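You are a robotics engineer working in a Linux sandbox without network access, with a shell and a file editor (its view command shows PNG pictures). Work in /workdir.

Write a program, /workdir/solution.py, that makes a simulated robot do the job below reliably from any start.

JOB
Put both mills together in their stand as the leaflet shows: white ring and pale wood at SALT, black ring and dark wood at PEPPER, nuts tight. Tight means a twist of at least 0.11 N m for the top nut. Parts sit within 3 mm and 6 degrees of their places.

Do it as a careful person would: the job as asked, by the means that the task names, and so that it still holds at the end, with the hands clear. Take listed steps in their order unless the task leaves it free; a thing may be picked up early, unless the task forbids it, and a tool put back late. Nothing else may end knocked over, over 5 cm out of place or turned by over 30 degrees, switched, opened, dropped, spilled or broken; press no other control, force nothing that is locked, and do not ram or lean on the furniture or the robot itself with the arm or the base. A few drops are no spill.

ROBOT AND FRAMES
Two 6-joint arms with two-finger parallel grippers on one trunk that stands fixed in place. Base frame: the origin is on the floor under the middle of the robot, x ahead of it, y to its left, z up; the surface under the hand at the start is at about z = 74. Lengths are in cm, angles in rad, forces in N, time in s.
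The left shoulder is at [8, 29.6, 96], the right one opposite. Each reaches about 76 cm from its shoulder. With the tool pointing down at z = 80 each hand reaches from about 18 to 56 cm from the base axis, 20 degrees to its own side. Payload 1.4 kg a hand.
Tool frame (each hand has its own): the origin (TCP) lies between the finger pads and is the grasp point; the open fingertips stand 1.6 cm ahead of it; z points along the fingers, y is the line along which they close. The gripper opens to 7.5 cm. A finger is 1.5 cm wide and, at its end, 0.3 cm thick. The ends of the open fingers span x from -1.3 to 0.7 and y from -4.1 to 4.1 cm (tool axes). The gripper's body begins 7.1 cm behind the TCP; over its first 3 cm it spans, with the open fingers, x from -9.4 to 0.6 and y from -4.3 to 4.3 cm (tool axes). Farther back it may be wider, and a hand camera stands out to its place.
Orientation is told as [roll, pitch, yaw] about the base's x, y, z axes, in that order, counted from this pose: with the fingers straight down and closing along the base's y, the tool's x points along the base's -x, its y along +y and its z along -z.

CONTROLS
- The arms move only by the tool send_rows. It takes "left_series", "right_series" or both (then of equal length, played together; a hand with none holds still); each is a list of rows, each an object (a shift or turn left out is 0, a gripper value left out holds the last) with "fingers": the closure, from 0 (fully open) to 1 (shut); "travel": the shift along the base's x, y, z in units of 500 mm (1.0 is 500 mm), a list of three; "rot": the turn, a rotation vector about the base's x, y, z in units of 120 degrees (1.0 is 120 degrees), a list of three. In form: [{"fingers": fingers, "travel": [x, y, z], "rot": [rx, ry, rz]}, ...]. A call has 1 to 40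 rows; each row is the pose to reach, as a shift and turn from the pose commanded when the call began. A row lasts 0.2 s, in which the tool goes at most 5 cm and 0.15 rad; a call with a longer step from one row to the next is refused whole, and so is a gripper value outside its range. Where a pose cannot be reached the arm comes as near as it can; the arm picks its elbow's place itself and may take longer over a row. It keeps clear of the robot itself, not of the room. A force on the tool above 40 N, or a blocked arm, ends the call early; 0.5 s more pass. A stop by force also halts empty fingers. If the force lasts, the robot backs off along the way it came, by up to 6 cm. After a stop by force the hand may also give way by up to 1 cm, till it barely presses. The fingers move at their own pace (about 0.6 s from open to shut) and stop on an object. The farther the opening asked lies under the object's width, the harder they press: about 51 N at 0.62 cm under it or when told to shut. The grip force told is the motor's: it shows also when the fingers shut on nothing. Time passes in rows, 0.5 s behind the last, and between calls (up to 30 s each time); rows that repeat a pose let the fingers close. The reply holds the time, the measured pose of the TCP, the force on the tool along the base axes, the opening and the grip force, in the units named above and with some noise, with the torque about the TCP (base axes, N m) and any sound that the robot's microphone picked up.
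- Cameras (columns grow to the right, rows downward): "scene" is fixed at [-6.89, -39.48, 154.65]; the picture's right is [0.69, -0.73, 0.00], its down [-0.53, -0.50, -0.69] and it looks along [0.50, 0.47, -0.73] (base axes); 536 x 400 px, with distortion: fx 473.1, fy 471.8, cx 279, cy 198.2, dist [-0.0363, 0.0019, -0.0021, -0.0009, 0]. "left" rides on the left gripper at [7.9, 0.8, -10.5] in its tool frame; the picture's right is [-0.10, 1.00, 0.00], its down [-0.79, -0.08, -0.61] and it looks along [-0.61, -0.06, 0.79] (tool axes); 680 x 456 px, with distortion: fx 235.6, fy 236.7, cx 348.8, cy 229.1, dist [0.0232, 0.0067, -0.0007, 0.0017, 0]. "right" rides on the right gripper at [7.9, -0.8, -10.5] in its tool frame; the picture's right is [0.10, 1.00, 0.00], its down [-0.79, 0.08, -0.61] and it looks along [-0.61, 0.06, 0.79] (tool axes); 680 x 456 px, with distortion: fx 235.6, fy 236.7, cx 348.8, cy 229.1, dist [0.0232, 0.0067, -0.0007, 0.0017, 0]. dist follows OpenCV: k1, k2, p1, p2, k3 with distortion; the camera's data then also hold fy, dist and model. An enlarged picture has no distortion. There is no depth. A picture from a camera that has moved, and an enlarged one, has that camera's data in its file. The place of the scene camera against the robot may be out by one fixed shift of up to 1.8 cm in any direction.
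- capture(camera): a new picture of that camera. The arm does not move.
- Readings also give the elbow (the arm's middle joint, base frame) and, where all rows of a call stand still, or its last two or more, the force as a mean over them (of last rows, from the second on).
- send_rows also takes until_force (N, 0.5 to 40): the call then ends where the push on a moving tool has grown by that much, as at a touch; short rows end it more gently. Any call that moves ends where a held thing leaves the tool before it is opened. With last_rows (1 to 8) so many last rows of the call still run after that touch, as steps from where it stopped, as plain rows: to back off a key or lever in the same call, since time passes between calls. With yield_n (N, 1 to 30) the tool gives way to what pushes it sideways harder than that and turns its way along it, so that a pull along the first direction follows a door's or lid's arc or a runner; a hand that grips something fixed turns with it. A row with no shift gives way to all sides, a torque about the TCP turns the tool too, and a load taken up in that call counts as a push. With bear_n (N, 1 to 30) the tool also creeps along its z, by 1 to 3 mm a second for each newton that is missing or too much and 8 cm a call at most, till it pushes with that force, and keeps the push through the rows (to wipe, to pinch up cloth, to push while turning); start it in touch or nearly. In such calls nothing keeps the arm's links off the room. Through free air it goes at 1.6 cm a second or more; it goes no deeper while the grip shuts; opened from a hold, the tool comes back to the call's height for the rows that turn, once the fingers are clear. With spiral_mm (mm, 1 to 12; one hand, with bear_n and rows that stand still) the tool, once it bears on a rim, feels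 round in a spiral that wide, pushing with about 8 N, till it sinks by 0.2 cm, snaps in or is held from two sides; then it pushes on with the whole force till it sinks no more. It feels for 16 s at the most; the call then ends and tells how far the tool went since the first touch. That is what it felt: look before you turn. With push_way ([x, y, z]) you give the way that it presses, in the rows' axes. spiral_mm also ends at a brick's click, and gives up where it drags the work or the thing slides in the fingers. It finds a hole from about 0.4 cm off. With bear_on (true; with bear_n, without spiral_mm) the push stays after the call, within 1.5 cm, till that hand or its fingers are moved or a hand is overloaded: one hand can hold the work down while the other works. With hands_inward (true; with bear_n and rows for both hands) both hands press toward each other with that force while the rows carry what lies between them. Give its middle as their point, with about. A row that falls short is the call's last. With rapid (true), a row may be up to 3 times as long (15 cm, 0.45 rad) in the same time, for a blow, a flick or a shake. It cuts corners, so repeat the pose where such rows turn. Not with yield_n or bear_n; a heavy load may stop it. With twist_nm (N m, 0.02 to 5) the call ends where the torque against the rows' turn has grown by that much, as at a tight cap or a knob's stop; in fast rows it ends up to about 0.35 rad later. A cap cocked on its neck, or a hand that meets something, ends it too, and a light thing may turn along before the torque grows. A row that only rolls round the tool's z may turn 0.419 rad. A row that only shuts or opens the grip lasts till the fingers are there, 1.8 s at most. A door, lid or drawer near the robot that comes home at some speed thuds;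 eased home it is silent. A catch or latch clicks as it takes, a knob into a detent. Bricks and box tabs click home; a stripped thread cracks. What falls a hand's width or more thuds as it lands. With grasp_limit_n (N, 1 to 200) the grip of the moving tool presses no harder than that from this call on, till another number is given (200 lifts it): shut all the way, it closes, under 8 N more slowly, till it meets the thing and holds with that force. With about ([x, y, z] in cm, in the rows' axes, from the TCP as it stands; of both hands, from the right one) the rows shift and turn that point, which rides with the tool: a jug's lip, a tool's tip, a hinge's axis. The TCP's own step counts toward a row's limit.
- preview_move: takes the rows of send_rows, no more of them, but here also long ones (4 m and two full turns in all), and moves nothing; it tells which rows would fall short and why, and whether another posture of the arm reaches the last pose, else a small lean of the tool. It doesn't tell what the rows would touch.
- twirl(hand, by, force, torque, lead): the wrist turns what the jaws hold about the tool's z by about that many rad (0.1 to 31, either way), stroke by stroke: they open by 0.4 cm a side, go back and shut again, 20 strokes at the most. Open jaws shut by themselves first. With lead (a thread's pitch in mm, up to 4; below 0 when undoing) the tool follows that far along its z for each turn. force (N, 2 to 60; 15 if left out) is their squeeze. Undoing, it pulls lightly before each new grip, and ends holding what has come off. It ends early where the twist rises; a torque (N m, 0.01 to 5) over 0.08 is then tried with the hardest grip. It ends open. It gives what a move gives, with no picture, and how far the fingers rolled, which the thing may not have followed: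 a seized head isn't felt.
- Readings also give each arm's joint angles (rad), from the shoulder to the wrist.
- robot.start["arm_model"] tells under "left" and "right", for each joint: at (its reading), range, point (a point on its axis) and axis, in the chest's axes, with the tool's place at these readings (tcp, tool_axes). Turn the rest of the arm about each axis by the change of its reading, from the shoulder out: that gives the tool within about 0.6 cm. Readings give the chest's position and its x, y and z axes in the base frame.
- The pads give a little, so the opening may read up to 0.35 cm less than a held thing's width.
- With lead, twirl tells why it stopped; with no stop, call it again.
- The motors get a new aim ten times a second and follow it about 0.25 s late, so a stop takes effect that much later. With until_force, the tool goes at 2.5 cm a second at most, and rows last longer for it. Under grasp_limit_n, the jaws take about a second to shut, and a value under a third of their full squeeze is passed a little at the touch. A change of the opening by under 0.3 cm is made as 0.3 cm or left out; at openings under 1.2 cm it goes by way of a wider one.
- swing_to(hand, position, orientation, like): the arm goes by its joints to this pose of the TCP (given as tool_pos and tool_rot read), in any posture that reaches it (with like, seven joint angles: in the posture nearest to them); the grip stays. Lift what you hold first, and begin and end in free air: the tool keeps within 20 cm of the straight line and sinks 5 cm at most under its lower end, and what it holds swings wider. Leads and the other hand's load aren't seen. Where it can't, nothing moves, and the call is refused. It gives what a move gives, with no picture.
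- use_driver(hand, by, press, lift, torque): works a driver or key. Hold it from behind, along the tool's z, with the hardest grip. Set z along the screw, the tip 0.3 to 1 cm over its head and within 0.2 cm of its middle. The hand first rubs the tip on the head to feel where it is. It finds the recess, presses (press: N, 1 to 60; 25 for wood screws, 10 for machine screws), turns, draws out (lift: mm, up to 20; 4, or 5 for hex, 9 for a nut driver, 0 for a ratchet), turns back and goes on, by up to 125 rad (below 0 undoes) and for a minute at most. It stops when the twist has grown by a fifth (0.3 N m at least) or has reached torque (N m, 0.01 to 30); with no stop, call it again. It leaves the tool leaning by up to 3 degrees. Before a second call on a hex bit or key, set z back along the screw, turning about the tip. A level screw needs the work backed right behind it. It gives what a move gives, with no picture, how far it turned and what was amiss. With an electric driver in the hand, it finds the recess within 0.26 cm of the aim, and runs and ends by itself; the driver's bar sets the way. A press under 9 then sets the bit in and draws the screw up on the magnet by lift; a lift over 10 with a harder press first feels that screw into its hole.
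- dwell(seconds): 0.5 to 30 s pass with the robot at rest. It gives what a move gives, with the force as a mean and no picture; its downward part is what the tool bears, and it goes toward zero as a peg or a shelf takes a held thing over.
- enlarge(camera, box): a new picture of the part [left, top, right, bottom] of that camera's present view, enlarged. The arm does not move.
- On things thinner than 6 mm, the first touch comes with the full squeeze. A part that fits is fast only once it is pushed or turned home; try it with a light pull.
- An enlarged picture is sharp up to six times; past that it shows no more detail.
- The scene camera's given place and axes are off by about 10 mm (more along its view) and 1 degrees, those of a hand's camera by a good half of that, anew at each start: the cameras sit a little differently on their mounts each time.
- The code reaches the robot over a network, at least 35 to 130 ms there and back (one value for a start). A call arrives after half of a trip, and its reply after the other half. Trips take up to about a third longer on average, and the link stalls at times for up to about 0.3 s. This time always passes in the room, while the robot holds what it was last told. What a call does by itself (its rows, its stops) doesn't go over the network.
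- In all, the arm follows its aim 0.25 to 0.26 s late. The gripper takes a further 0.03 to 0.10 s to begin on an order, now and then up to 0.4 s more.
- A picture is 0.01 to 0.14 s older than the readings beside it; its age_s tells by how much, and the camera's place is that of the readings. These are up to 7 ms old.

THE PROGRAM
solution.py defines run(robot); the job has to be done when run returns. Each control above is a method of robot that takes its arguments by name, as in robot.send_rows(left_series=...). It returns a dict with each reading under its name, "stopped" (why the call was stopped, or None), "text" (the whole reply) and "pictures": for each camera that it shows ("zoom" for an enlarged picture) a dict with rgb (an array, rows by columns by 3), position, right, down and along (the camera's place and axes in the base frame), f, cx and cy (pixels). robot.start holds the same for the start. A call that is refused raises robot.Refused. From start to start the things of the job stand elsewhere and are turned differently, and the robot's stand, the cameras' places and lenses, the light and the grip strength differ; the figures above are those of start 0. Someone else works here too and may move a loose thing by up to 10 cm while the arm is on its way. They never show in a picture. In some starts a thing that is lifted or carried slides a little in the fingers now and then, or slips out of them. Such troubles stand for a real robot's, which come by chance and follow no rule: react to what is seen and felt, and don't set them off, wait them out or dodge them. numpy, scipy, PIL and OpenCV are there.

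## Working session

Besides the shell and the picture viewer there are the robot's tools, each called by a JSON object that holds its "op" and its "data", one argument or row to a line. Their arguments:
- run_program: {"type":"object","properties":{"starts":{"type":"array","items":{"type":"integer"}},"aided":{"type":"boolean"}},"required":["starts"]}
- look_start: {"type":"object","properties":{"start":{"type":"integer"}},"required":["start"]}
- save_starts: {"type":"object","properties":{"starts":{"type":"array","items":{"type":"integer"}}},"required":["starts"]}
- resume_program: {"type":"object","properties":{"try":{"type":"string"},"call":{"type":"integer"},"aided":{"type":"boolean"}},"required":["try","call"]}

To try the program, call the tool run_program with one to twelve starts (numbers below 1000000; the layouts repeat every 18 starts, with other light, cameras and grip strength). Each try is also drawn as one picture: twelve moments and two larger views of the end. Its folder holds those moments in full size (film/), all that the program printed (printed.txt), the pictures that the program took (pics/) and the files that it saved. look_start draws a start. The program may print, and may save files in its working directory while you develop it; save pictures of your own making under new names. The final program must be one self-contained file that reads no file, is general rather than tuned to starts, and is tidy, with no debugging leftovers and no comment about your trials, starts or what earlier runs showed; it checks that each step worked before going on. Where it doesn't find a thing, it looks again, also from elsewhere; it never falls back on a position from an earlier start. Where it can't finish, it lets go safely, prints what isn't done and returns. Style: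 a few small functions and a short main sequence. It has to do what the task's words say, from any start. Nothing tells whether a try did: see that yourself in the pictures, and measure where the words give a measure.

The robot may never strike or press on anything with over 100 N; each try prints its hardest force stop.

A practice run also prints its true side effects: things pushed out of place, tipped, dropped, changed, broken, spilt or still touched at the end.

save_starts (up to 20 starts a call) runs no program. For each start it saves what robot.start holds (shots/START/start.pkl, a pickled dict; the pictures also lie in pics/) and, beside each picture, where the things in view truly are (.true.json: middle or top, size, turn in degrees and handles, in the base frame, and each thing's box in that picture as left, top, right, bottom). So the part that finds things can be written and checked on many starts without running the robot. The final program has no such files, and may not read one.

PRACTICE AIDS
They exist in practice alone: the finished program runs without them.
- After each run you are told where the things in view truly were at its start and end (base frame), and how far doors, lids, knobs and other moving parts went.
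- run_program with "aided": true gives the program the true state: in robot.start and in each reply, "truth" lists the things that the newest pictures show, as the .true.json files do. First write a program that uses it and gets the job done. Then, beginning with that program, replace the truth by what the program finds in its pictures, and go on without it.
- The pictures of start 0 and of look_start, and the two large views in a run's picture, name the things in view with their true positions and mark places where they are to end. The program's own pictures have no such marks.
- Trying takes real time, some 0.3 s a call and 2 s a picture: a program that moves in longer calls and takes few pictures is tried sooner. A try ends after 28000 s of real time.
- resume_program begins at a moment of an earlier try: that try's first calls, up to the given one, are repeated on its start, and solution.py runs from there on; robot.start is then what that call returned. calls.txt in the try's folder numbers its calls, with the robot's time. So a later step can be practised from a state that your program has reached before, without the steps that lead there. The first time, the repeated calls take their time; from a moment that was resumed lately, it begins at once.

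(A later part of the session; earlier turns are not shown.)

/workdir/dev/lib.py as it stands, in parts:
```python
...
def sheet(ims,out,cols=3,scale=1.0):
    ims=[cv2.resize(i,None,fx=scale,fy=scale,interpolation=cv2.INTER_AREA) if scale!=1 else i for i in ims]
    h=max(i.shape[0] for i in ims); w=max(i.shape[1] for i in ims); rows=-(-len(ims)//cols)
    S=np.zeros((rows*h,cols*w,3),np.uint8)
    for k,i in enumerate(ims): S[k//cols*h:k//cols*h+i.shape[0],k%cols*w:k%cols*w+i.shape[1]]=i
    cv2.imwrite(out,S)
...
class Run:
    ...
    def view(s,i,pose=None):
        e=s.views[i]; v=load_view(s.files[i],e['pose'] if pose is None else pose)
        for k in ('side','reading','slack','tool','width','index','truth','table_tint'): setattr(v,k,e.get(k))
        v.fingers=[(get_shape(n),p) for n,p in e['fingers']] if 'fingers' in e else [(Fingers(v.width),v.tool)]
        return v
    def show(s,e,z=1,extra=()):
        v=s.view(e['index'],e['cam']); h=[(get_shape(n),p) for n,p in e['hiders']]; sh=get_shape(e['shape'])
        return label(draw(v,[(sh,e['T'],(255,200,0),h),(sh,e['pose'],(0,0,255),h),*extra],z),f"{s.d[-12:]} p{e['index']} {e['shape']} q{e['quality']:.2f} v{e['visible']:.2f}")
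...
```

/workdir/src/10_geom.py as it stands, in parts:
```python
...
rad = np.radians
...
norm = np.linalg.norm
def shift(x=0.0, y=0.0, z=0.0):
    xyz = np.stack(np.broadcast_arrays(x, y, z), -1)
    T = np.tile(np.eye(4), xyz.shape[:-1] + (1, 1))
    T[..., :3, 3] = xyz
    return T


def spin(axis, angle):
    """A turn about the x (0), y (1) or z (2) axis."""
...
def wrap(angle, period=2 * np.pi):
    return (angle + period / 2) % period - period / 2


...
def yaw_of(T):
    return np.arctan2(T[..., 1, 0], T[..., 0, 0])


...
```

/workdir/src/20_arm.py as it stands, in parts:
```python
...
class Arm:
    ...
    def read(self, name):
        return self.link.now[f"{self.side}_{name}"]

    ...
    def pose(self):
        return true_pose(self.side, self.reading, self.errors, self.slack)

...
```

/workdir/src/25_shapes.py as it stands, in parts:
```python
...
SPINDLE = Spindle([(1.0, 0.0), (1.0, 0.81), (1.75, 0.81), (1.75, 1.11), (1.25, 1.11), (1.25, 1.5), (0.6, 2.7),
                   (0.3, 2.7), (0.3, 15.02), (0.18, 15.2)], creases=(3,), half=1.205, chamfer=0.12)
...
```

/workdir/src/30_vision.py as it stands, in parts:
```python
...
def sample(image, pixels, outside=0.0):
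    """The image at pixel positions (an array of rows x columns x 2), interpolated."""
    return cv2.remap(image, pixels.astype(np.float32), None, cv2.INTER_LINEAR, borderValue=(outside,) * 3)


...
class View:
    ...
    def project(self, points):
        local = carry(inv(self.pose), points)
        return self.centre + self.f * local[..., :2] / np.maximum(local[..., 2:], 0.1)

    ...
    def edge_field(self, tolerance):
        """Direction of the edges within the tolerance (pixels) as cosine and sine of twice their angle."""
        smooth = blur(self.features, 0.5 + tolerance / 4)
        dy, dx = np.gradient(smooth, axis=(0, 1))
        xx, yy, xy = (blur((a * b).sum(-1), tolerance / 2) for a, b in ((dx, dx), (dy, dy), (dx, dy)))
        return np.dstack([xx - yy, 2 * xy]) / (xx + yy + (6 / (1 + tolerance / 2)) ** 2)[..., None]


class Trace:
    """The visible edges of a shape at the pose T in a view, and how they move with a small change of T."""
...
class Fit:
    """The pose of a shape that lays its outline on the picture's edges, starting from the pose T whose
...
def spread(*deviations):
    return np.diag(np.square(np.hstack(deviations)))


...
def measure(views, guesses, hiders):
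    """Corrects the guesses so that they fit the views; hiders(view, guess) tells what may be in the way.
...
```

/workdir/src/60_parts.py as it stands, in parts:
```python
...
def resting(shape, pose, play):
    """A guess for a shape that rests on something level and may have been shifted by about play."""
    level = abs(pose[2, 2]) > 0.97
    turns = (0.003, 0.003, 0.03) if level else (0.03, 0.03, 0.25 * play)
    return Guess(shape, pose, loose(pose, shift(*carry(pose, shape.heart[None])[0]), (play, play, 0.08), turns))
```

```bash
cd /workdir; cat dev/hooks.py; echo ------; cat dev/lib.py; echo -----; cat dev/fake.py; echo ----; cat dev/e11.py; echo ----; cat dev/e12.py; echo ---; cat dev/t_survey.py; cat tmp/mkstate.py
```

```text
# ======================= dev hooks
import pickle, time, traceback
np.set_printoptions(precision=2, suppress=True, linewidth=220)
LOG = []; _T0 = time.time(); _N = {'pic': 0, 'call': 0}; _LINK = []
_TXT = open('log.txt', 'w')
def dbg(*a):
    t = _LINK[0].now['clock'] if _LINK else 0
    print(f"[{_N['call']:4d} p{_N['pic']:3d} {t:6.1f}]", *a, file=_TXT, flush=True)
def save_log(): pickle.dump(LOG, open('log.pkl', 'wb'))
_call = Link.call
def call(self, control, **a):
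    if not _LINK: _LINK.append(self)
    r = _call(self, control, **a); _N['call'] += 1
    if control in ('enlarge', 'capture'): _N['pic'] += 1
    LOG.append(dict(kind='call', n=_N['call'], control=control, opts={k: v for k, v in a.items() if 'series' not in k},
                    now={k: v for k, v in r.items() if k not in ('pictures', 'arm_model')}))
    if r['stopped']: dbg('STOPPED', control, r['stopped'])
    for line in r['text'].split('\n'):
        if any(w in line.lower() for w in ('sound', 'thud', 'crack', 'click', 'short')): dbg('TEXT', line[:200])
    return r
Link.call = call
_view = View.__init__
def view_init(self, picture, pose, arm=None):
    _view(self, picture, pose, arm); self.index = _N['pic'] - 1
    LOG.append(dict(kind='view', index=self.index, pose=pose, truth=_LINK[0].now.get('truth') if _LINK else None,
                    **{k: getattr(self, k, None) for k in ('side', 'reading', 'slack', 'tool', 'width')}))
View.__init__ = view_init
def shape_name(s):
    if isinstance(s, Fingers): return ('Fingers', 2 * s.half)
    for k, v in globals().items():
        if v is s and k.isupper(): return k
    return None
_fit = Fit.__init__
def fit_init(self, view, shape, T, cov, hiders=()):
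    _fit(self, view, shape, T, cov, hiders)
    LOG.append(dict(kind='fit', index=view.index, cam=view.pose, shape=shape_name(shape), T=T, cov=cov, hiders=[(shape_name(h), p) for h, p in hiders],
                    pose=self.pose, post=self.cov, quality=self.quality, visible=self.visible))
Fit.__init__ = fit_init
def truth(word):
    return [t for t in (_LINK[0].now.get('truth') or []) if word in t['name']]
def guarded(f):
    def run(robot):
        try: f(robot)
        except Exception: dbg(traceback.format_exc()); print(traceback.format_exc()[-600:])
        finally: save_log(); dbg('real', time.time() - _T0)
    return run
------
import glob,json,pickle,sys,os,time
for f in sorted(glob.glob('/workdir/src/*.py')): exec(compile(open(f).read(),f,'exec'))
np.set_printoptions(precision=2, suppress=True, linewidth=220)
class _A: table_tint=None; width=0; pose=shift(0,0,-100)
NOARM=_A(); NOARM.other=NOARM
def load_pic(f):
    c=json.load(open(f[:-4]+'.json')); c['rgb']=cv2.imread(f)[:,:,::-1]; return c
def load_view(f,pose=None):
    c=load_pic(f); return View(c,camera_pose(c) if pose is None else pose,NOARM)
def draw(view,items,z=1):
    im=cv2.resize(view.rgb.astype(np.uint8)[:,:,::-1].copy(),None,fx=z,fy=z,interpolation=cv2.INTER_CUBIC)
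    for shape,T,col,*h in items:
        tr=Trace(view,shape,T,h[0] if h else ())
        for u,v in tr.pixels: cv2.circle(im,(int(((u+.5)*z-.5)*16),int(((v+.5)*z-.5)*16)),14,col,-1,cv2.LINE_AA,4)
    return im
def label(im,t):
    for k,l in enumerate(t.split('\n')):
        cv2.putText(im,l,(4,16+18*k),0,0.55,(0,0,0),3,cv2.LINE_AA); cv2.putText(im,l,(4,16+18*k),0,0.55,(0,255,255),1,cv2.LINE_AA)
    return im
def sheet(ims,out,cols=3,scale=1.0):
    ims=[cv2.resize(i,None,fx=scale,fy=scale,interpolation=cv2.INTER_AREA) if scale!=1 else i for i in ims]
    h=max(i.shape[0] for i in ims); w=max(i.shape[1] for i in ims); rows=-(-len(ims)//cols)
    S=np.zeros((rows*h,cols*w,3),np.uint8)
    for k,i in enumerate(ims): S[k//cols*h:k//cols*h+i.shape[0],k%cols*w:k%cols*w+i.shape[1]]=i
    cv2.imwrite(out,S)
from scipy.spatial import cKDTree
def measured_edges(view,shape,T,width=2.0,hiders=()):
    tr=Trace(view,shape,T,hiders); where,st=tr.peaks(view,int(3*width+2))
    w=st*np.exp(-0.5*(where/width)**2); j=w.argmax(1); i=np.arange(len(j)); k=w[i,j]>0.25
    return (tr.pixels+where[i,j][:,None]*tr.normals)[k],tr.normals[k]
def edge_res(view,shape,T,px,nn):
    eye=carry(inv(T),view.eye[None])[0]; sc=view.f/norm(eye-shape.middle)
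    P,Tg,_=shape.edges(eye,1.5/sc); W=carry(T,P); u=view.project(W); a=unit(view.project(W+1e-3*Tg@T[:3,:3].T)-u); n=a[:,::-1]*[1,-1]
    f=lambda u,n:np.c_[u,4*(n[:,0]**2-n[:,1]**2),8*n[:,0]*n[:,1]]
    j=cKDTree(f(u,n)).query(f(px,nn))[1]; sg=np.sign((n[j]*nn).sum(1))
    return ((px-u[j])*n[j]).sum(1)*sg,sc
def fit_shape(make,x0,sd,obs,rounds=4,widths=(3,2,1.5,1.2)):
    """obs: list of [view,T,cov,hiders]; Schur-complement Gauss-Newton"""
    x=np.array(x0,float); x0=x.copy(); sd=np.array(sd,float)*np.ones(len(x)); T0=[o[1].copy() for o in obs]
    for w in widths:
        E=[measured_edges(o[0],make(x),o[1],w,o[3]) for o in obs]
        for it in range(2):
            H=np.diag(1/sd**2); g=-(x-x0)/sd**2; back=[]; allr=[]
            shapes=[make(x+np.eye(len(x))[k]*0.004) for k in range(len(x))]; sh=make(x)
            for o,(px,nn),t0 in zip(obs,E,T0):
                v,T,cov=o[:3]
                if len(px)<10: back.append(None); continue
                r,sc=edge_res(v,sh,T,px,nn); allr.append(r)
                A=np.stack([(edge_res(v,s,T,px,nn)[0]-r)/0.004 for s in shapes],-1); A=np.clip(A,-3*sc,3*sc)
                B=np.stack([(edge_res(v,sh,T@from_twist(d*5e-4),px,nn)[0]-r)/5e-4 for d in np.eye(6)],-1)
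                wt=1/(1+(r/(w/2))**2)/0.7**2
                Hb=(B.T*wt)@B+inv(cov); gb=-(B.T*wt)@r-inv(cov)@to_twist(inv(t0)@T); C=(A.T*wt)@B
                H+=(A.T*wt)@A-C@inv(Hb)@C.T; g+=-(A.T*wt)@r-C@inv(Hb)@gb; back.append((Hb,gb,C))
            dx=np.linalg.solve(H,g); x+=dx
            for o,b in zip(obs,back):
                if b: o[1]=o[1]@from_twist(np.linalg.solve(b[0],b[1]-b[2].T@dx))
        print('w',w,'med',np.median(abs(np.concatenate(allr))).round(3),np.round(x,3).tolist())
    print('sd',np.sqrt(np.diag(inv(H))).round(3).tolist())
    return x
class Run:
    def __init__(s,d):
        s.d=d if d.startswith('/') else '/workdir/runs/'+d; s.log=pickle.load(open(s.d+'/log.pkl','rb'))
        s.files=[f for f in sorted(glob.glob(s.d+'/pics/*.png'),key=lambda f:int(os.path.basename(f).split('_')[0])) if not os.path.basename(f).startswith('000')]
        s.views={e['index']:e for e in s.log if e['kind']=='view'}; s.fits=[e for e in s.log if e['kind']=='fit']
    def view(s,i,pose=None):
        e=s.views[i]; v=load_view(s.files[i],e['pose'] if pose is None else pose)
        for k in ('side','reading','slack','tool','width','index','truth','table_tint'): setattr(v,k,e.get(k))
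        v.fingers=[(get_shape(n),p) for n,p in e['fingers']] if 'fingers' in e else [(Fingers(v.width),v.tool)]
        return v
    def show(s,e,z=1,extra=()):
        v=s.view(e['index'],e['cam']); h=[(get_shape(n),p) for n,p in e['hiders']]; sh=get_shape(e['shape'])
        return label(draw(v,[(sh,e['T'],(255,200,0),h),(sh,e['pose'],(0,0,255),h),*extra],z),f"{s.d[-12:]} p{e['index']} {e['shape']} q{e['quality']:.2f} v{e['visible']:.2f}")
def get_shape(n): return Fingers(n[1]) if isinstance(n,tuple) else globals()[n]
def survey_views(s):
    r=Run(f'008_start{s}'); cal=[e for e in r.log if e['kind']=='cal'][-1]; out=[]
    for i,e in r.views.items():
        if e.get('tag')=='survey':
            err=cal['x'][3:].reshape(2,-1)[int(e['side']=='right')]
            tool=true_pose(e['side'],e['reading'],err,e['slack']); v=r.view(i,tool@cal['mounts'][e['side']][0]); v.tool=tool; v.raw=e['pose']; v.fingers=[(Fingers(v.width),tool)]; out.append(v)
    for side in SHOULDERS:
        V=[v for v in out if v.side==side]; t=np.median(tints(np.vstack([v.rgb[:300:4,::4] for v in V[:2]+V[6:8]])).reshape(-1,3),0)
        for v in V: v.table_tint=t
    return out
def things(s): return json.load(open(f'/workdir/shots/{s}/pics/000_scene.true.json'))['things']

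class FakeRobot:
    def __init__(s,n): s.start=pickle.load(open(f'/workdir/shots/{n}/start.pkl','rb'))
def true_stand(s):
    t=[t for t in things(s) if 'stand' in t['name']][0]; return upright([*t['centre'][:2],76],rad(t['yaw']))
-----
"""Kinematic stand-in for the robot: checks that a program runs (no physics, blank pictures)."""
import pickle,json,numpy as np,sys,os
from scipy.spatial.transform import Rotation as Rot
class Fake:
    class Refused(Exception): pass
    def __init__(s,n):
        s.start=pickle.load(open(f'/workdir/shots/{n}/start.pkl','rb')); s.start['truth']=json.load(open(f'/workdir/shots/{n}/pics/000_scene.true.json'))['things']
        s.r={k:v for k,v in s.start.items() if k!='pictures'}
    def send_rows(s,left_series=None,right_series=None,**k):
        for h,rows in (('left',left_series),('right',right_series)):
            if not rows: continue
            assert len(rows)<=40
            t=np.array([[0]*3]+[r['travel'] for r in rows])*50; w=Rot.from_rotvec(np.array([[0]*3]+[r['rot'] for r in rows])*np.radians(120))
            assert np.linalg.norm(np.diff(t,axis=0),axis=1).max()<5 and (w[1:]*w[:-1].inv()).magnitude().max()<0.15
            s.r[h+'_tool_pos']=list(s.r[h+'_tool_pos']+t[-1]); s.r[h+'_tool_rot']=list((w[-1]*Rot.from_euler('xyz',s.r[h+'_tool_rot'])).as_euler('xyz'))
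            if 'fingers' in rows[-1]: s.r[h+'_width']=s.r[h+'_width']-2.4 if 'grasp_limit_n' in k else 7.5*(1-rows[-1]['fingers'])
            s.r['clock']+=0.2*len(rows)+.5
        return dict(s.r,pictures={})
    def enlarge(s,camera,box):
        p=dict(s.start['pictures'][camera]); z=680/(box[2]-box[0]); p.update(f=p['f']*z,cx=(p['cx']-box[0])*z,cy=(p['cy']-box[1])*z)
        return dict(s.r,pictures={'zoom':p})
    def swing_to(s,**k): return dict(s.r,pictures={})
    def dwell(s,seconds): return dict(s.r,pictures={})
os.makedirs('/workdir/tmp/fake',exist_ok=True); os.chdir('/workdir/tmp/fake')
g={}; exec(compile(open('/workdir/solution.py').read(),'solution.py','exec'),g); m=g['measure']; g['measure']=lambda *a,**k:(m(*a,**k)[0],1.0); g['run'](Fake(int(sys.argv[1])))
----
def turn_about(arm, P, angle, dz=0, **k):
    n = int(abs(angle) / 0.1) + 1; T = arm.pose
    return arm.follow(np.array([shift(*P) @ shift(z=dz * s) @ spin(2, angle * s) @ shift(*-P) @ T for s in np.linspace(0, 1, n + 1)[1:]]), **k)
@guarded
def run(robot):
    b = true_setup(robot)
    mill = min(b.mills, key=lambda m: min(norm((b.socket(m) - a)[:2]) for a in SHOULDERS.values())); dbg('socket', b.socket(mill))
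    for kind in KINDS:
        for _ in range(3):
            plans = [(plan_direct(b, p, mill), p) for p in b.parts if p.kind is kind and p.mill is None]
            (score, plan), part = max(plans, key=lambda p: p[0][0])
            if plan is None: dbg('no plan', kind.name); return
            arm, G, take, put = plan; dbg('PLAN', kind.name, arm.side, part.foot, np.degrees([np.arccos(-G[2, 2]), take, put]), score)
            try: pick_up(b, arm, part, G, take); break
            except Trouble as t:
                dbg('TROUBLE', t)
                if arm.held: return
                arm.look(); t = tr_of(kind.name, part.middle); part.pose = upright([*t['centre'][:2], TABLE], rad(t['yaw']))
        if kind is SPINDLES:
            put = put + yaw_of(part.pose) - take; put += wrap(yaw_of(b.stand) - put, np.pi / 2)
        if kind is NUTS: dbg('CALL', _N['call']); put += rad(40)
        r = put_in(b, arm, mill, put); save_log()
        if kind is not NUTS:
            for p in mill.parts.values(): tshow(p, 'seated')
            b.park(b.other(arm)); b.park(arm)
    axis = r; P = np.r_[axis, 90]; o = b.other(arm); dbg('CALL', _N['call'])
    z = held_foot(arm)[2]
    for k in range(60):
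        turn_about(arm, P, -rad(80), -0.2, touching=True); t = tshow(part, f'stroke {k}', arm); z = held_foot(arm)[2]
        dbg('      torque', arm.read('ft_torque'))
        arm.relax(); arm.open_to(3.4); t = tshow(part, 'open', arm)
        if k % 8 == 0: o.look(P, 7); tag('screw')
        if not t or t['foot_top_z'][0] < 85: break
        if k > 3 and abs(arm.link.now['clock']) and t['foot_top_z'][0] < 89.45: done = locals().get('done', 0) + 1
        else: done = 0
        if done > 4: break
        turn_about(arm, P, rad(80)); arm.settle(holding(arm, np.r_[axis, t['foot_top_z'][0]], put), arm.grip_pose[:3, 3], 0.1); arm.grip(12)
    let_go(arm)
    for p in mill.parts.values(): tshow(p, 'end')
----
@guarded
def run(robot):
    robot.start['pictures'] = {s: robot.capture(camera=s)['pictures'][s] for s in SHOULDERS}
    b = Bench(robot); _LINK.append(b.link)
    for a in b.arms: a.errors = np.array(STATE[a.side]['errors']); a.mount = np.array(STATE[a.side]['mount']); a.slack = STATE[a.side]['slack']
    left, arm = b.arms; arm.grip_pose = np.array(STATE['grip'])
    left.move(shift(-2, 22, 6) @ left.pose, 3.0)
    arm.look(arm.pose[:3, 3], 8)
    foot = held_foot(arm); yaw = yaw_of(arm.pose @ arm.grip_pose); dbg('foot', foot, np.degrees(yaw))
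    def state(tag):
        t = tr_of('nut', foot); h = tr_of('head', foot); s = truth('stand')
        dbg(tag, 'hand', np.round(np.degrees(yaw_of(arm.pose @ arm.grip_pose)), 1), held_foot(arm), 'nut', t['centre'], t['foot_top_z'][0], t['yaw'], t['tilt'], 'head', h and h['yaw'], 'stand', s and s[0]['yaw'],
            'T', arm.read('ft_torque'), 'F', arm.read('ft_force'), 'w', arm.width, 'g', arm.read('gripper_force'), 'a6', round(arm.ahead[5] * 1000)); return t
    yaws = rad(np.arange(115, -25, -5.0)); room = joint_room(arm, holding(arm, foot, yaws))[1]; dbg('room', room); yaws = yaws[room > 0.8]; dbg(np.degrees(yaws))
    G = NUTS.grip_pose(rad(25))
    arm.follow(holding(arm, foot - 0.15 * UP, yaws[yaws < yaw]), touching=True); t = state('first'); foot[2] = held_foot(arm)[2]
    def regrip(force):
        arm.relax(); arm.open_to(3.6); state('  open'); arm.grip_pose = G
        now = yaw_of(arm.pose @ G)
        arm.follow(holding(arm, foot, np.linspace(now, yaws[0], 16)[1:])); arm.settle(holding(arm, foot, yaws[0]), G[:3, 3], 0.12); arm.grip(force); state('  grip')
    for k in range(30):
        foot[2] = t['foot_top_z'][0] + 0.08
        regrip(10)
        if t['foot_top_z'][0] < 89.45: break
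        arm.follow(holding(arm, foot - 0.15 * UP, yaws[1::2]), touching=True); t = state(f'stroke {k}')
    for force in (10, 10, 20, 35, 50):
        for y in yaws[2::2]:
            arm.follow(holding(arm, foot - 0.1 * UP, np.array([y + rad(5), y])), touching=True); state(f'step {force}')
            if abs(arm.width - 2.07) > 0.2: return
        arm.look(foot + UP, 6); regrip({10: 10, 20: 35, 35: 50, 50: 50}[force] if force != 10 or locals().get('second') is None else 20); second = True
    arm.relax(); arm.open_to(4.4); arm.move(arm.pose @ shift(z=-5.5))
---
exec(open('/workdir/dev/lib.py').read())
for s in map(int,sys.argv[1:]):
    t0=time.time(); V=survey_views(s); b=Bench(FakeRobot(s)); b.stand=true_stand(s)
    for v in V: v.cal,v.pose=v.pose,v.raw
    st=[stand_in(V[k:k+2]) for k in (0,12,2,14)]
    for v in V: v.pose=v.cal
    print(s,'stand',[None if p is None else (float(round(norm((p-b.stand)[:2,3]),1)),round(np.degrees(wrap(yaw_of(p)-yaw_of(b.stand),np.pi)))) for p in st],end=' ')
    bare=bare_map(V,TABLE+.2); b.leaflet=leaflet_in(bare); b.table=bare
    L=b.leaflet; print('leaflet',np.linalg.lstsq(L[:6,:3],L[:6,3],rcond=None)[0][:2],np.degrees(np.arctan2(L[0,1],L[0,0])).round(),end=' ')
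    n=[0]; _id=identify
    def identify(*a): n[0]+=1; return _id(*a)
    gather(b,V,False); identify=_id; out=[]
    for p in b.parts:
        t=min([t for t in things(s) if p.kind.name in t['name']],key=lambda t:norm(p.middle-t['centre']))
        out.append(f"{p.kind.name[0]}{'' if p.pale is None else 'P' if p.pale else 'D'} {norm((p.middle-t['centre'])[:2]):.2f}")
    print(len(b.parts),'missing',[k.name for k in b.missing()],'tries',n[0],f'{time.time()-t0:.0f}s\n   ',' '.join(sorted(out)))
exec(open('dev/lib.py').read())
r=Run('014_start5'); out={}
for side in SHOULDERS:
    V=[v for v in r.views.values() if v['side']==side and v['index']>=24]
    R=np.array([v['reading'] for v in V]); S=np.array([v['slack'] for v in V]); T=np.array([v['tool'] for v in V])
    f=lambda z:np.r_[(displacement(true_pose(side,R,ERROR_MEAN+z*ERROR_SPREAD,S),T)/np.r_[[.001]*3,[2e-5]*3]).ravel(),z]
    res=least_squares(f,np.zeros(22)); print(side,len(V),abs(res.fun[:-22]).max())
    v=[v for v in V if v['index']<=65][-1]
    out[side]=dict(errors=(ERROR_MEAN+res.x*ERROR_SPREAD).tolist(),mount=(inv(v['tool'])@v['pose']).tolist(),slack=v['slack'])
e=[e for e in r.fits if e['shape']=='NUT' and e['index']==63][0]
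out['grip']=(inv(r.views[63]['tool'])@e['pose']).tolist()
open('tmp/state5.py','w').write('\nSTATE = '+repr(out)+'\n')
```

View /workdir/start0/pics/000_scene.png

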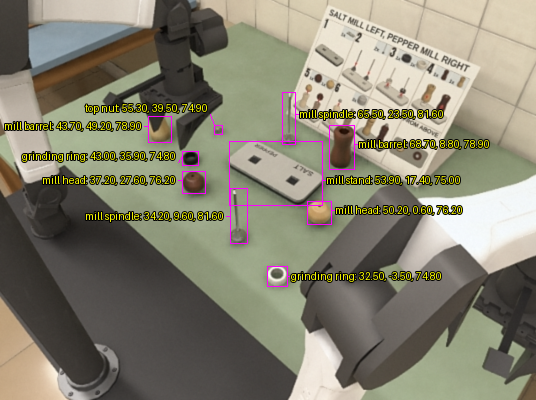

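```bash
cd /workdir; cat > dev/t_yaw.py <<'E'
exec(open('/workdir/dev/lib.py').read())
ims=[]
for d in ('014_start0','014_start2','014_start5','014_start8'):
    r=Run(d); F=[e for e in r.fits if e['shape']=='SPINDLE'][:3]
    for e in F:
        v=r.view(e['index'],e['cam']); t=min([t for t in v.truth if 'spindle' in t['name']],key=lambda t:norm(np.array(t['centre'][:2])-e['pose'][:2,3]))
        print(d,e['index'],'q',round(e['quality'],2),'yaw',np.degrees(wrap(yaw_of(e['pose']),np.pi/2)).round(1),'true',np.degrees(wrap(rad(t['yaw']),np.pi/2)).round(1),'eye',(v.eye-e['pose'][:3,3]))
        im=r.show(e,1); u=v.project(e['pose'][None,:3,3])[0].astype(int); c=v.rgb.astype(np.uint8)[:,:,::-1]
        c=cv2.copyMakeBorder(c,100,100,100,100,0)[u[1]+100-55:u[1]+100+45,u[0]+100-60:u[0]+100+60]
        ims.append(cv2.resize(c,None,fx=3,fy=3,interpolation=cv2.INTER_CUBIC))
sheet(ims,'tmp/a.png',3)
E
python3 dev/t_yaw.py; for d in runs/014_start2 runs/014_start5 runs/014_start8; do echo $d; grep -n -i "nut" $d/log.txt | cut -c1-210 | head -14; done
```

```text
014_start0 24 q 0.89 yaw -19.8 true -20.0 eye [-16.     4.29  16.93]
014_start0 25 q 0.87 yaw -19.9 true -20.0 eye [-13.27   3.89  13.81]
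014_start0 26 q 0.87 yaw -20.1 true -20.0 eye [-12.48   3.48  13.06]
014_start2 24 q 0.87 yaw 35.1 true 35.0 eye [-16.33  -3.75  16.44]
014_start2 25 q 0.88 yaw 35.5 true 35.0 eye [-13.63  -3.29  13.  ]
014_start2 26 q 0.88 yaw 35.2 true 35.0 eye [-12.59  -3.25  12.51]
014_start5 24 q 0.84 yaw 15.5 true 16.0 eye [-16.55  -1.99  16.69]
014_start5 25 q 0.88 yaw 15.1 true 16.0 eye [-13.6   -2.01  13.29]
014_start5 26 q 0.83 yaw 15.2 true 16.0 eye [-12.82  -1.94  12.53]
014_start8 24 q 0.89 yaw -29.6 true -29.0 eye [-16.13   5.17  16.62]
014_start8 25 q 0.88 yaw -29.1 true -29.0 eye [-13.15   4.48  13.22]
014_start8 26 q 0.89 yaw -28.5 true -29.0 eye [-12.33   4.19  12.57]
runs/014_start2
87:[ 199 p 58  306.6] PLAN nut right [ 55.7 -29.8  74. ] [25.    0.23 53.31] 4.439998582156833
88:[ 202 p 59  312.0]    measure NUT p [58] q [0.77] change mm [-0.7  -1.23 -1.27] [ 0.09 -0.1  -0.  ]
89:[ 204 p 60  313.5]    measure NUT p [59] q [0.8] change mm [0.33 0.28 0.23] [-0.01 -0.1  -0.  ]
91:[ 208 p 61  318.3]    measure NUT p [60] q [0.91] change mm [ 0.06 -0.06  0.11] [ 0.06 -0.61  0.  ]
92:[ 208 p 61  318.3] grip       nut est [ 55.59 -29.88  77.3 ] ax [-0.61  0.15] yaw 0.3 | truth [55.5, -29.8, 77.4] z 76.4 yaw -150.0 tilt 0 | F [-2.1, -1.2, -0.6] Tz 0.0 w 2.07 ahead [ -2 -13 -10   6   2   0]
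runs/014_start5
85:[ 204 p 58  323.5] PLAN nut right [ 47.8 -36.1  74. ] [ 25.   -15.8   39.29] 4.439842491629591
86:[ 207 p 59  329.1]    measure NUT p [58] q [0.77] change mm [-1.01 -0.82 -1.05] [-0.04 -0.09  0.  ]
87:[ 209 p 60  330.8]    measure NUT p [59] q [0.82] change mm [-0.12 -0.12 -0.22] [-0.02 -0.1   0.  ]
89:[ 213 p 61  335.8]    measure NUT p [60] q [0.89] change mm [-0.15  1.21  0.07] [ 0.09 -0.3  -0.  ]
90:[ 213 p 61  335.8] grip       nut est [ 47.32 -36.06  77.16] ax [ 0.33 -0.12] yaw -16.0 | truth [47.4, -36.0, 77.2] z 76.3 yaw 105.0 tilt 1 | F [1.4, 0.0, -1.6] Tz 0.01 w 2.11 ahead [ -2 -11 -10   0   1   1]
93:[ 217 p 63  346.5]    measure NUT p [61, 62] q [0.95 0.23] change mm [ 0.02  0.06 -0.05] [ 0.03 -0.08  0.  ]
94:[ 217 p 63  346.5] grip       nut est [40.36  6.69 93.21] ax [0.19 0.48] yaw 79.2 | truth [40.4, 6.7, 93.3] z 92.4 yaw -160.0 tilt 1 | F [-2.0, -2.9, -0.7] Tz 0.04 w 2.11 ahead [  1  12  -3 -13   1  -2]
96:[ 221 p 65  348.5]    measure NUT p [63, 64] q [0.96 0.15] change mm [ 0.04 -0.04 -0.03] [-0.07 -0.02 -0.  ]
97:[ 221 p 65  348.5] grip       nut est [40.44  6.76 92.01] ax [-0.67 -0.34] yaw 79.5 | truth [40.4, 6.8, 92.1] z 91.2 yaw -160.0 tilt 1 | F [-4.1, -4.4, -1.0] Tz 0.01 w 2.11 ahead [-4 13 -7 -2  2  2]
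101:[ 225 p 65  352.9] dip        nut est [40.53  6.56 91.04] ax [0.02 0.38] yaw 79.3 | truth [40.5, 6.6, 91.1] z 90.2 yaw -160.0 tilt 1 | F [-0.2, 0.4, 0.9] Tz 0.0 w 2.11 ahead [-1 21 -1  2  1  1]
104:[ 226 p 65  356.4] stroke 0   nut est [41.31  6.02 90.86] ax [-0.23  1.68] yaw 2.1 | truth [41.3, 6.0, 91.0] z 90.0 yaw 121.0 tilt 4 | F [-0.9, -8.2, -2.8] Tz 0.95 w 2.14 ahead [ 12   3  11   4   3 -73]
106:[ 228 p 65  358.6] open       nut est [41.16  5.61 90.77] ax [0.27 3.23] yaw 3.2 | truth [40.4, 6.2, 90.9] z 90.0 yaw 121.0 tilt 2 | F [0.1, -2.1, -1.3] Tz 0.3 w 3.35 ahead [  2  -9  20 -12  -3 -21]
108:[ 234 p 66  369.5] stroke 1   nut est [41.13  6.32 91.06] ax [-0.24  0.12] yaw 2.4 | truth [41.2, 6.3, 90.9] z 90.0 yaw 42.0 tilt 3 | F [-2.1, -7.4, -1.0] Tz 0.9 w 2.09 ahead [  8   0  23  -6  -3 -66]
110:[ 236 p 66  371.6] open       nut est [41.12  6.01 91.1 ] ax [-0.16  1.31] yaw 3.3 | truth [40.4, 6.7, 90.9] z 90.0 yaw 42.0 tilt 0 | F [-0.7, -2.7, -0.9] Tz 0.34 w 3.38 ahead [  1  -7  16  -9   0 -18]
runs/014_start8
85:[ 194 p 58  310.3] PLAN nut right [ 59.  -18.7  74. ] [38.   12.04 39.63] 4.138629418964486
86:[ 197 p 59  316.8]    measure NUT p [58] q [0.77] change mm [ 0.9   0.4  -1.45] [-0.01 -0.05  0.  ]
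87:[ 199 p 60  318.5]    measure NUT p [59] q [0.76] change mm [ 0.41  0.35 -0.01] [ 0.04 -0.06  0.  ]
89:[ 203 p 61  323.6]    measure NUT p [60] q [0.9] change mm [ 0.47 -0.76  0.04] [ 0.34 -0.44 -0.  ]
90:[ 203 p 61  323.6] grip       nut est [ 58.94 -18.77  77.1 ] ax [ 0.05 -0.17] yaw 12.1 | truth [58.8, -18.9, 77.2] z 76.3 yaw -114.0 tilt 1 | F [-1.4, -0.1, -2.2] Tz 0.0 w 2.11 ahead [  0 -16  -9   1   1  -1
93:[ 207 p 63  333.2]    measure NUT p [61, 62] q [0.92 0.46] change mm [ 0.17 -0.05  0.04] [ 0.05 -0.43  0.01]
94:[ 207 p 63  333.2] grip       nut est [49.3   6.   91.35] ax [1.39 1.49] yaw 79.8 | truth [49.0, 5.5, 91.2] z 90.2 yaw -46.0 tilt 3 | F [1.8, 2.0, -1.5] Tz -0.01 w 2.11 ahead [  2  25 -50   5  -3  -9]
96:[ 213 p 65  337.3]    measure NUT p [63, 64] q [0.94 0.56] change mm [ 0.07  0.49 -0.45] [0.09 0.05 0.  ]
97:[ 213 p 65  337.3] grip       nut est [49.99  6.58 92.08] ax [-0.35 -0.41] yaw 79.5 | truth [49.6, 6.0, 91.9] z 91.0 yaw -46.0 tilt 0 | F [1.4, 1.4, -1.2] Tz -0.04 w 2.11 ahead [ -4 -27  33 -20   2   2]
101:[ 224 p 65  348.0] dip        nut est [50.31  6.57 91.73] ax [-0.22 -1.  ] yaw 79.9 | truth [50.0, 6.2, 91.7] z 90.8 yaw -47.0 tilt 1 | F [2.7, 2.6, 1.7] Tz -0.04 w 2.11 ahead [  1  23 -22  33  -3  -3]
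103:[ 225 p 65  349.2] dip        nut est [50.87  7.12 92.35] ax [-2.13 -2.83] yaw 80.1 | truth [50.1, 6.4, 91.7] z 90.8 yaw -48.0 tilt 2 | F [-2.0, -0.9, 0.9] Tz 0.03 w 2.14 ahead [   0   91 -116  101   -8    
106:[ 230 p 67  351.8]    measure NUT p [65, 66] q [0.92 0.58] change mm [-0.27 -0.23  1.28] [-0.22  1.2   0.01]
107:[ 230 p 67  351.8] grip       nut est [50.33  6.51 91.86] ax [ 0.57 -0.26] yaw 79.7 | truth [49.9, 6.0, 91.7] z 90.8 yaw -48.0 tilt 1 | F [-2.0, -0.4, -0.2] Tz -0.02 w 2.14 ahead [  3  42 -63  35   0  -1]
111:[ 241 p 67  362.5] dip        nut est [49.97  6.31 91.48] ax [-0.72 -1.44] yaw 79.8 | truth [49.9, 6.2, 91.7] z 90.7 yaw -49.0 tilt 2 | F [4.1, 2.0, 4.9] Tz 0.05 w 2.14 ahead [  3  25  13  13 -11  -1]
```

View /workdir/tmp/a.png

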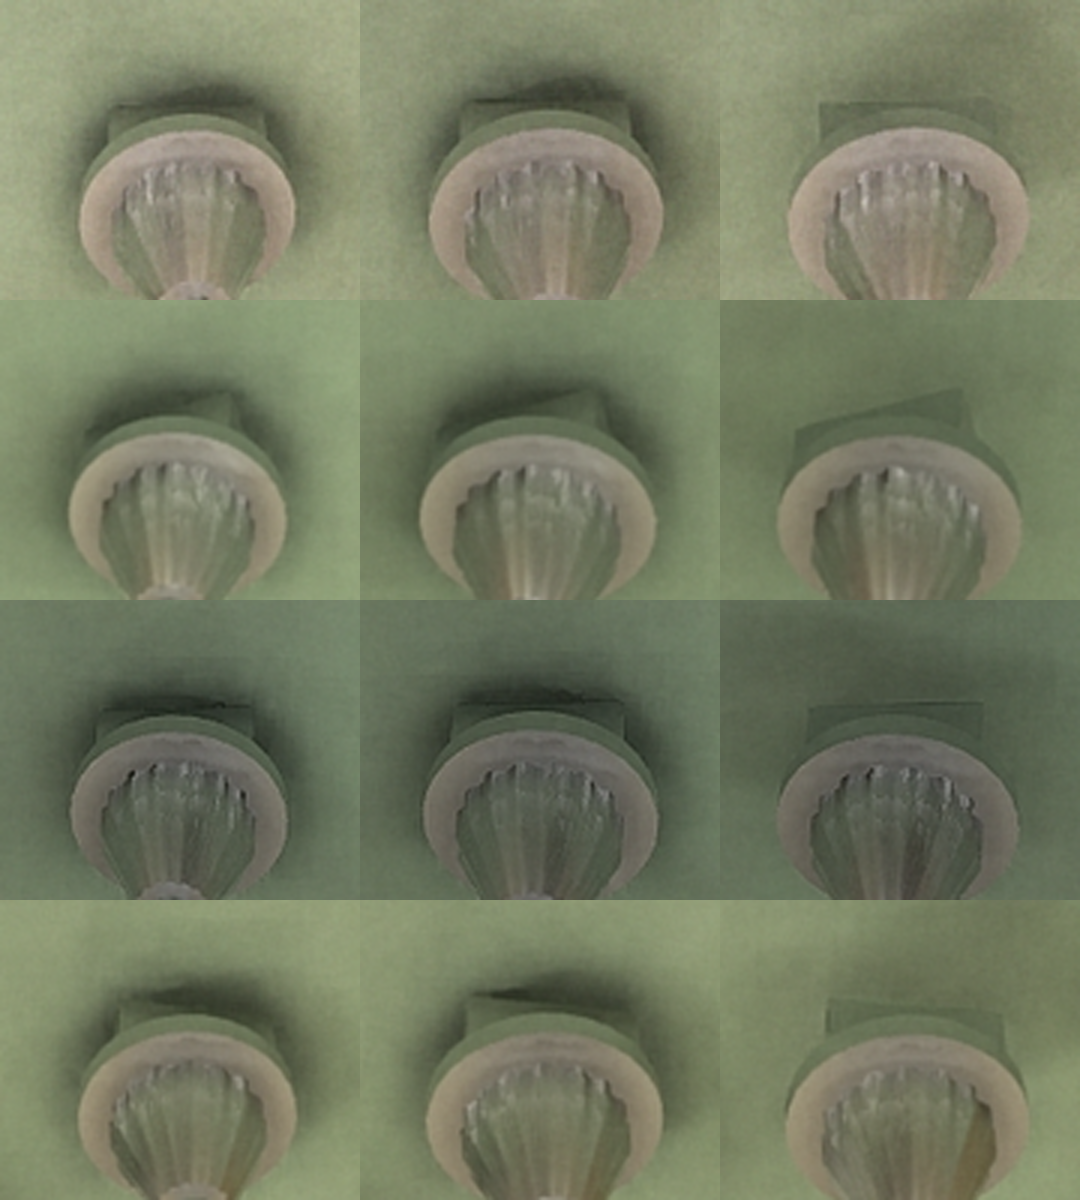

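```bash
cd /workdir; cat > dev/t_yaw.py <<'E'
exec(open('/workdir/dev/lib.py').read())
from types import SimpleNamespace
FOOT=SimpleNamespace(edges=SPINDLE.foot_edges,middle=np.zeros(3),spacing=0.04)
def score(view,field,T):
    tr=Trace(view,FOOT,T); d=np.c_[tr.normals[:,0]**2-tr.normals[:,1]**2,2*tr.normals.prod(1)]
    return (sample(field,tr.pixels[None])[0]*d).sum(1).mean()
for d in ('014_start0','014_start2','014_start5','014_start8'):
    r=Run(d); F=[e for e in r.fits if e['shape']=='SPINDLE'][:3]
    for e in F:
        v=r.view(e['index'],e['cam']); t=min([t for t in v.truth if 'spindle' in t['name']],key=lambda t:norm(np.array(t['centre'][:2])-e['pose'][:2,3]))
        g=resting(SPINDLE,shift(.3,-.2)@e['pose']@spin(2,0.6),0.5); measure([v],[g],lambda v,g:v.fingers)
        fits=[Fit(v,FOOT,g.pose@spin(2,a),spread([0.02]*3,0.002,0.002,0.08)) for a in rad(np.arange(0,90,10))]
        err=lambda T:np.degrees(wrap(yaw_of(T)-rad(t['yaw']),np.pi/2))
        fits.sort(key=lambda f:-f.quality)
        field=v.edge_field(1.5); A=rad(np.arange(0,90,1.5)); S=np.array([score(v,field,g.pose@spin(2,a)) for a in A]); E=err(g.pose@spin(2,A))
        print(d,e['index'],np.round(g.qualities,2),[(round(float(err(f.pose)),1),round(float(f.quality),2)) for f in fits[:1]+[f for f in fits if abs(err(f.pose)-err(fits[0].pose))>4][:1]],'scan',E[S.argmax()].round(1),S.max().round(2),S[abs(E)>8].max().round(2))
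E
python3 dev/t_yaw.py
```

```text
014_start0 24 [0.9] [(2.3, 0.63), (-24.4, 0.47)] scan -2.3 0.45 0.37
014_start0 25 [0.87] [(0.6, 0.6), (36.3, 0.52)] scan 0.2 0.49 0.37
014_start0 26 [0.81] [(-0.2, 0.77), (22.2, 0.41)] scan 0.3 0.36 0.16
014_start2 24 [0.86] [(1.4, 0.55), (-44.8, 0.49)] scan 1.3 0.42 0.41
014_start2 25 [0.88] [(4.0, 0.69), (28.3, 0.48)] scan 13.1 0.4 0.4
014_start2 26 [0.84] [(0.6, 0.82), (27.9, 0.39)] scan 0.3 0.4 0.18
014_start5 24 [0.86] [(0.2, 0.56), (-42.9, 0.51)] scan 5.2 0.35 0.34
014_start5 25 [0.88] [(41.0, 0.56), (-1.1, 0.54)] scan -0.4 0.32 0.3
014_start5 26 [0.8] [(-0.1, 0.71), (36.3, 0.29)] scan -0.9 0.18 0.11
014_start8 24 [0.89] [(-2.7, 0.62), (39.1, 0.49)] scan -6.6 0.43 0.42
014_start8 25 [0.86] [(-6.5, 0.74), (0.7, 0.64)] scan -2.8 0.46 0.39
014_start8 26 [0.82] [(0.9, 0.75), (-36.6, 0.47)] scan 0.6 0.31 0.18
```

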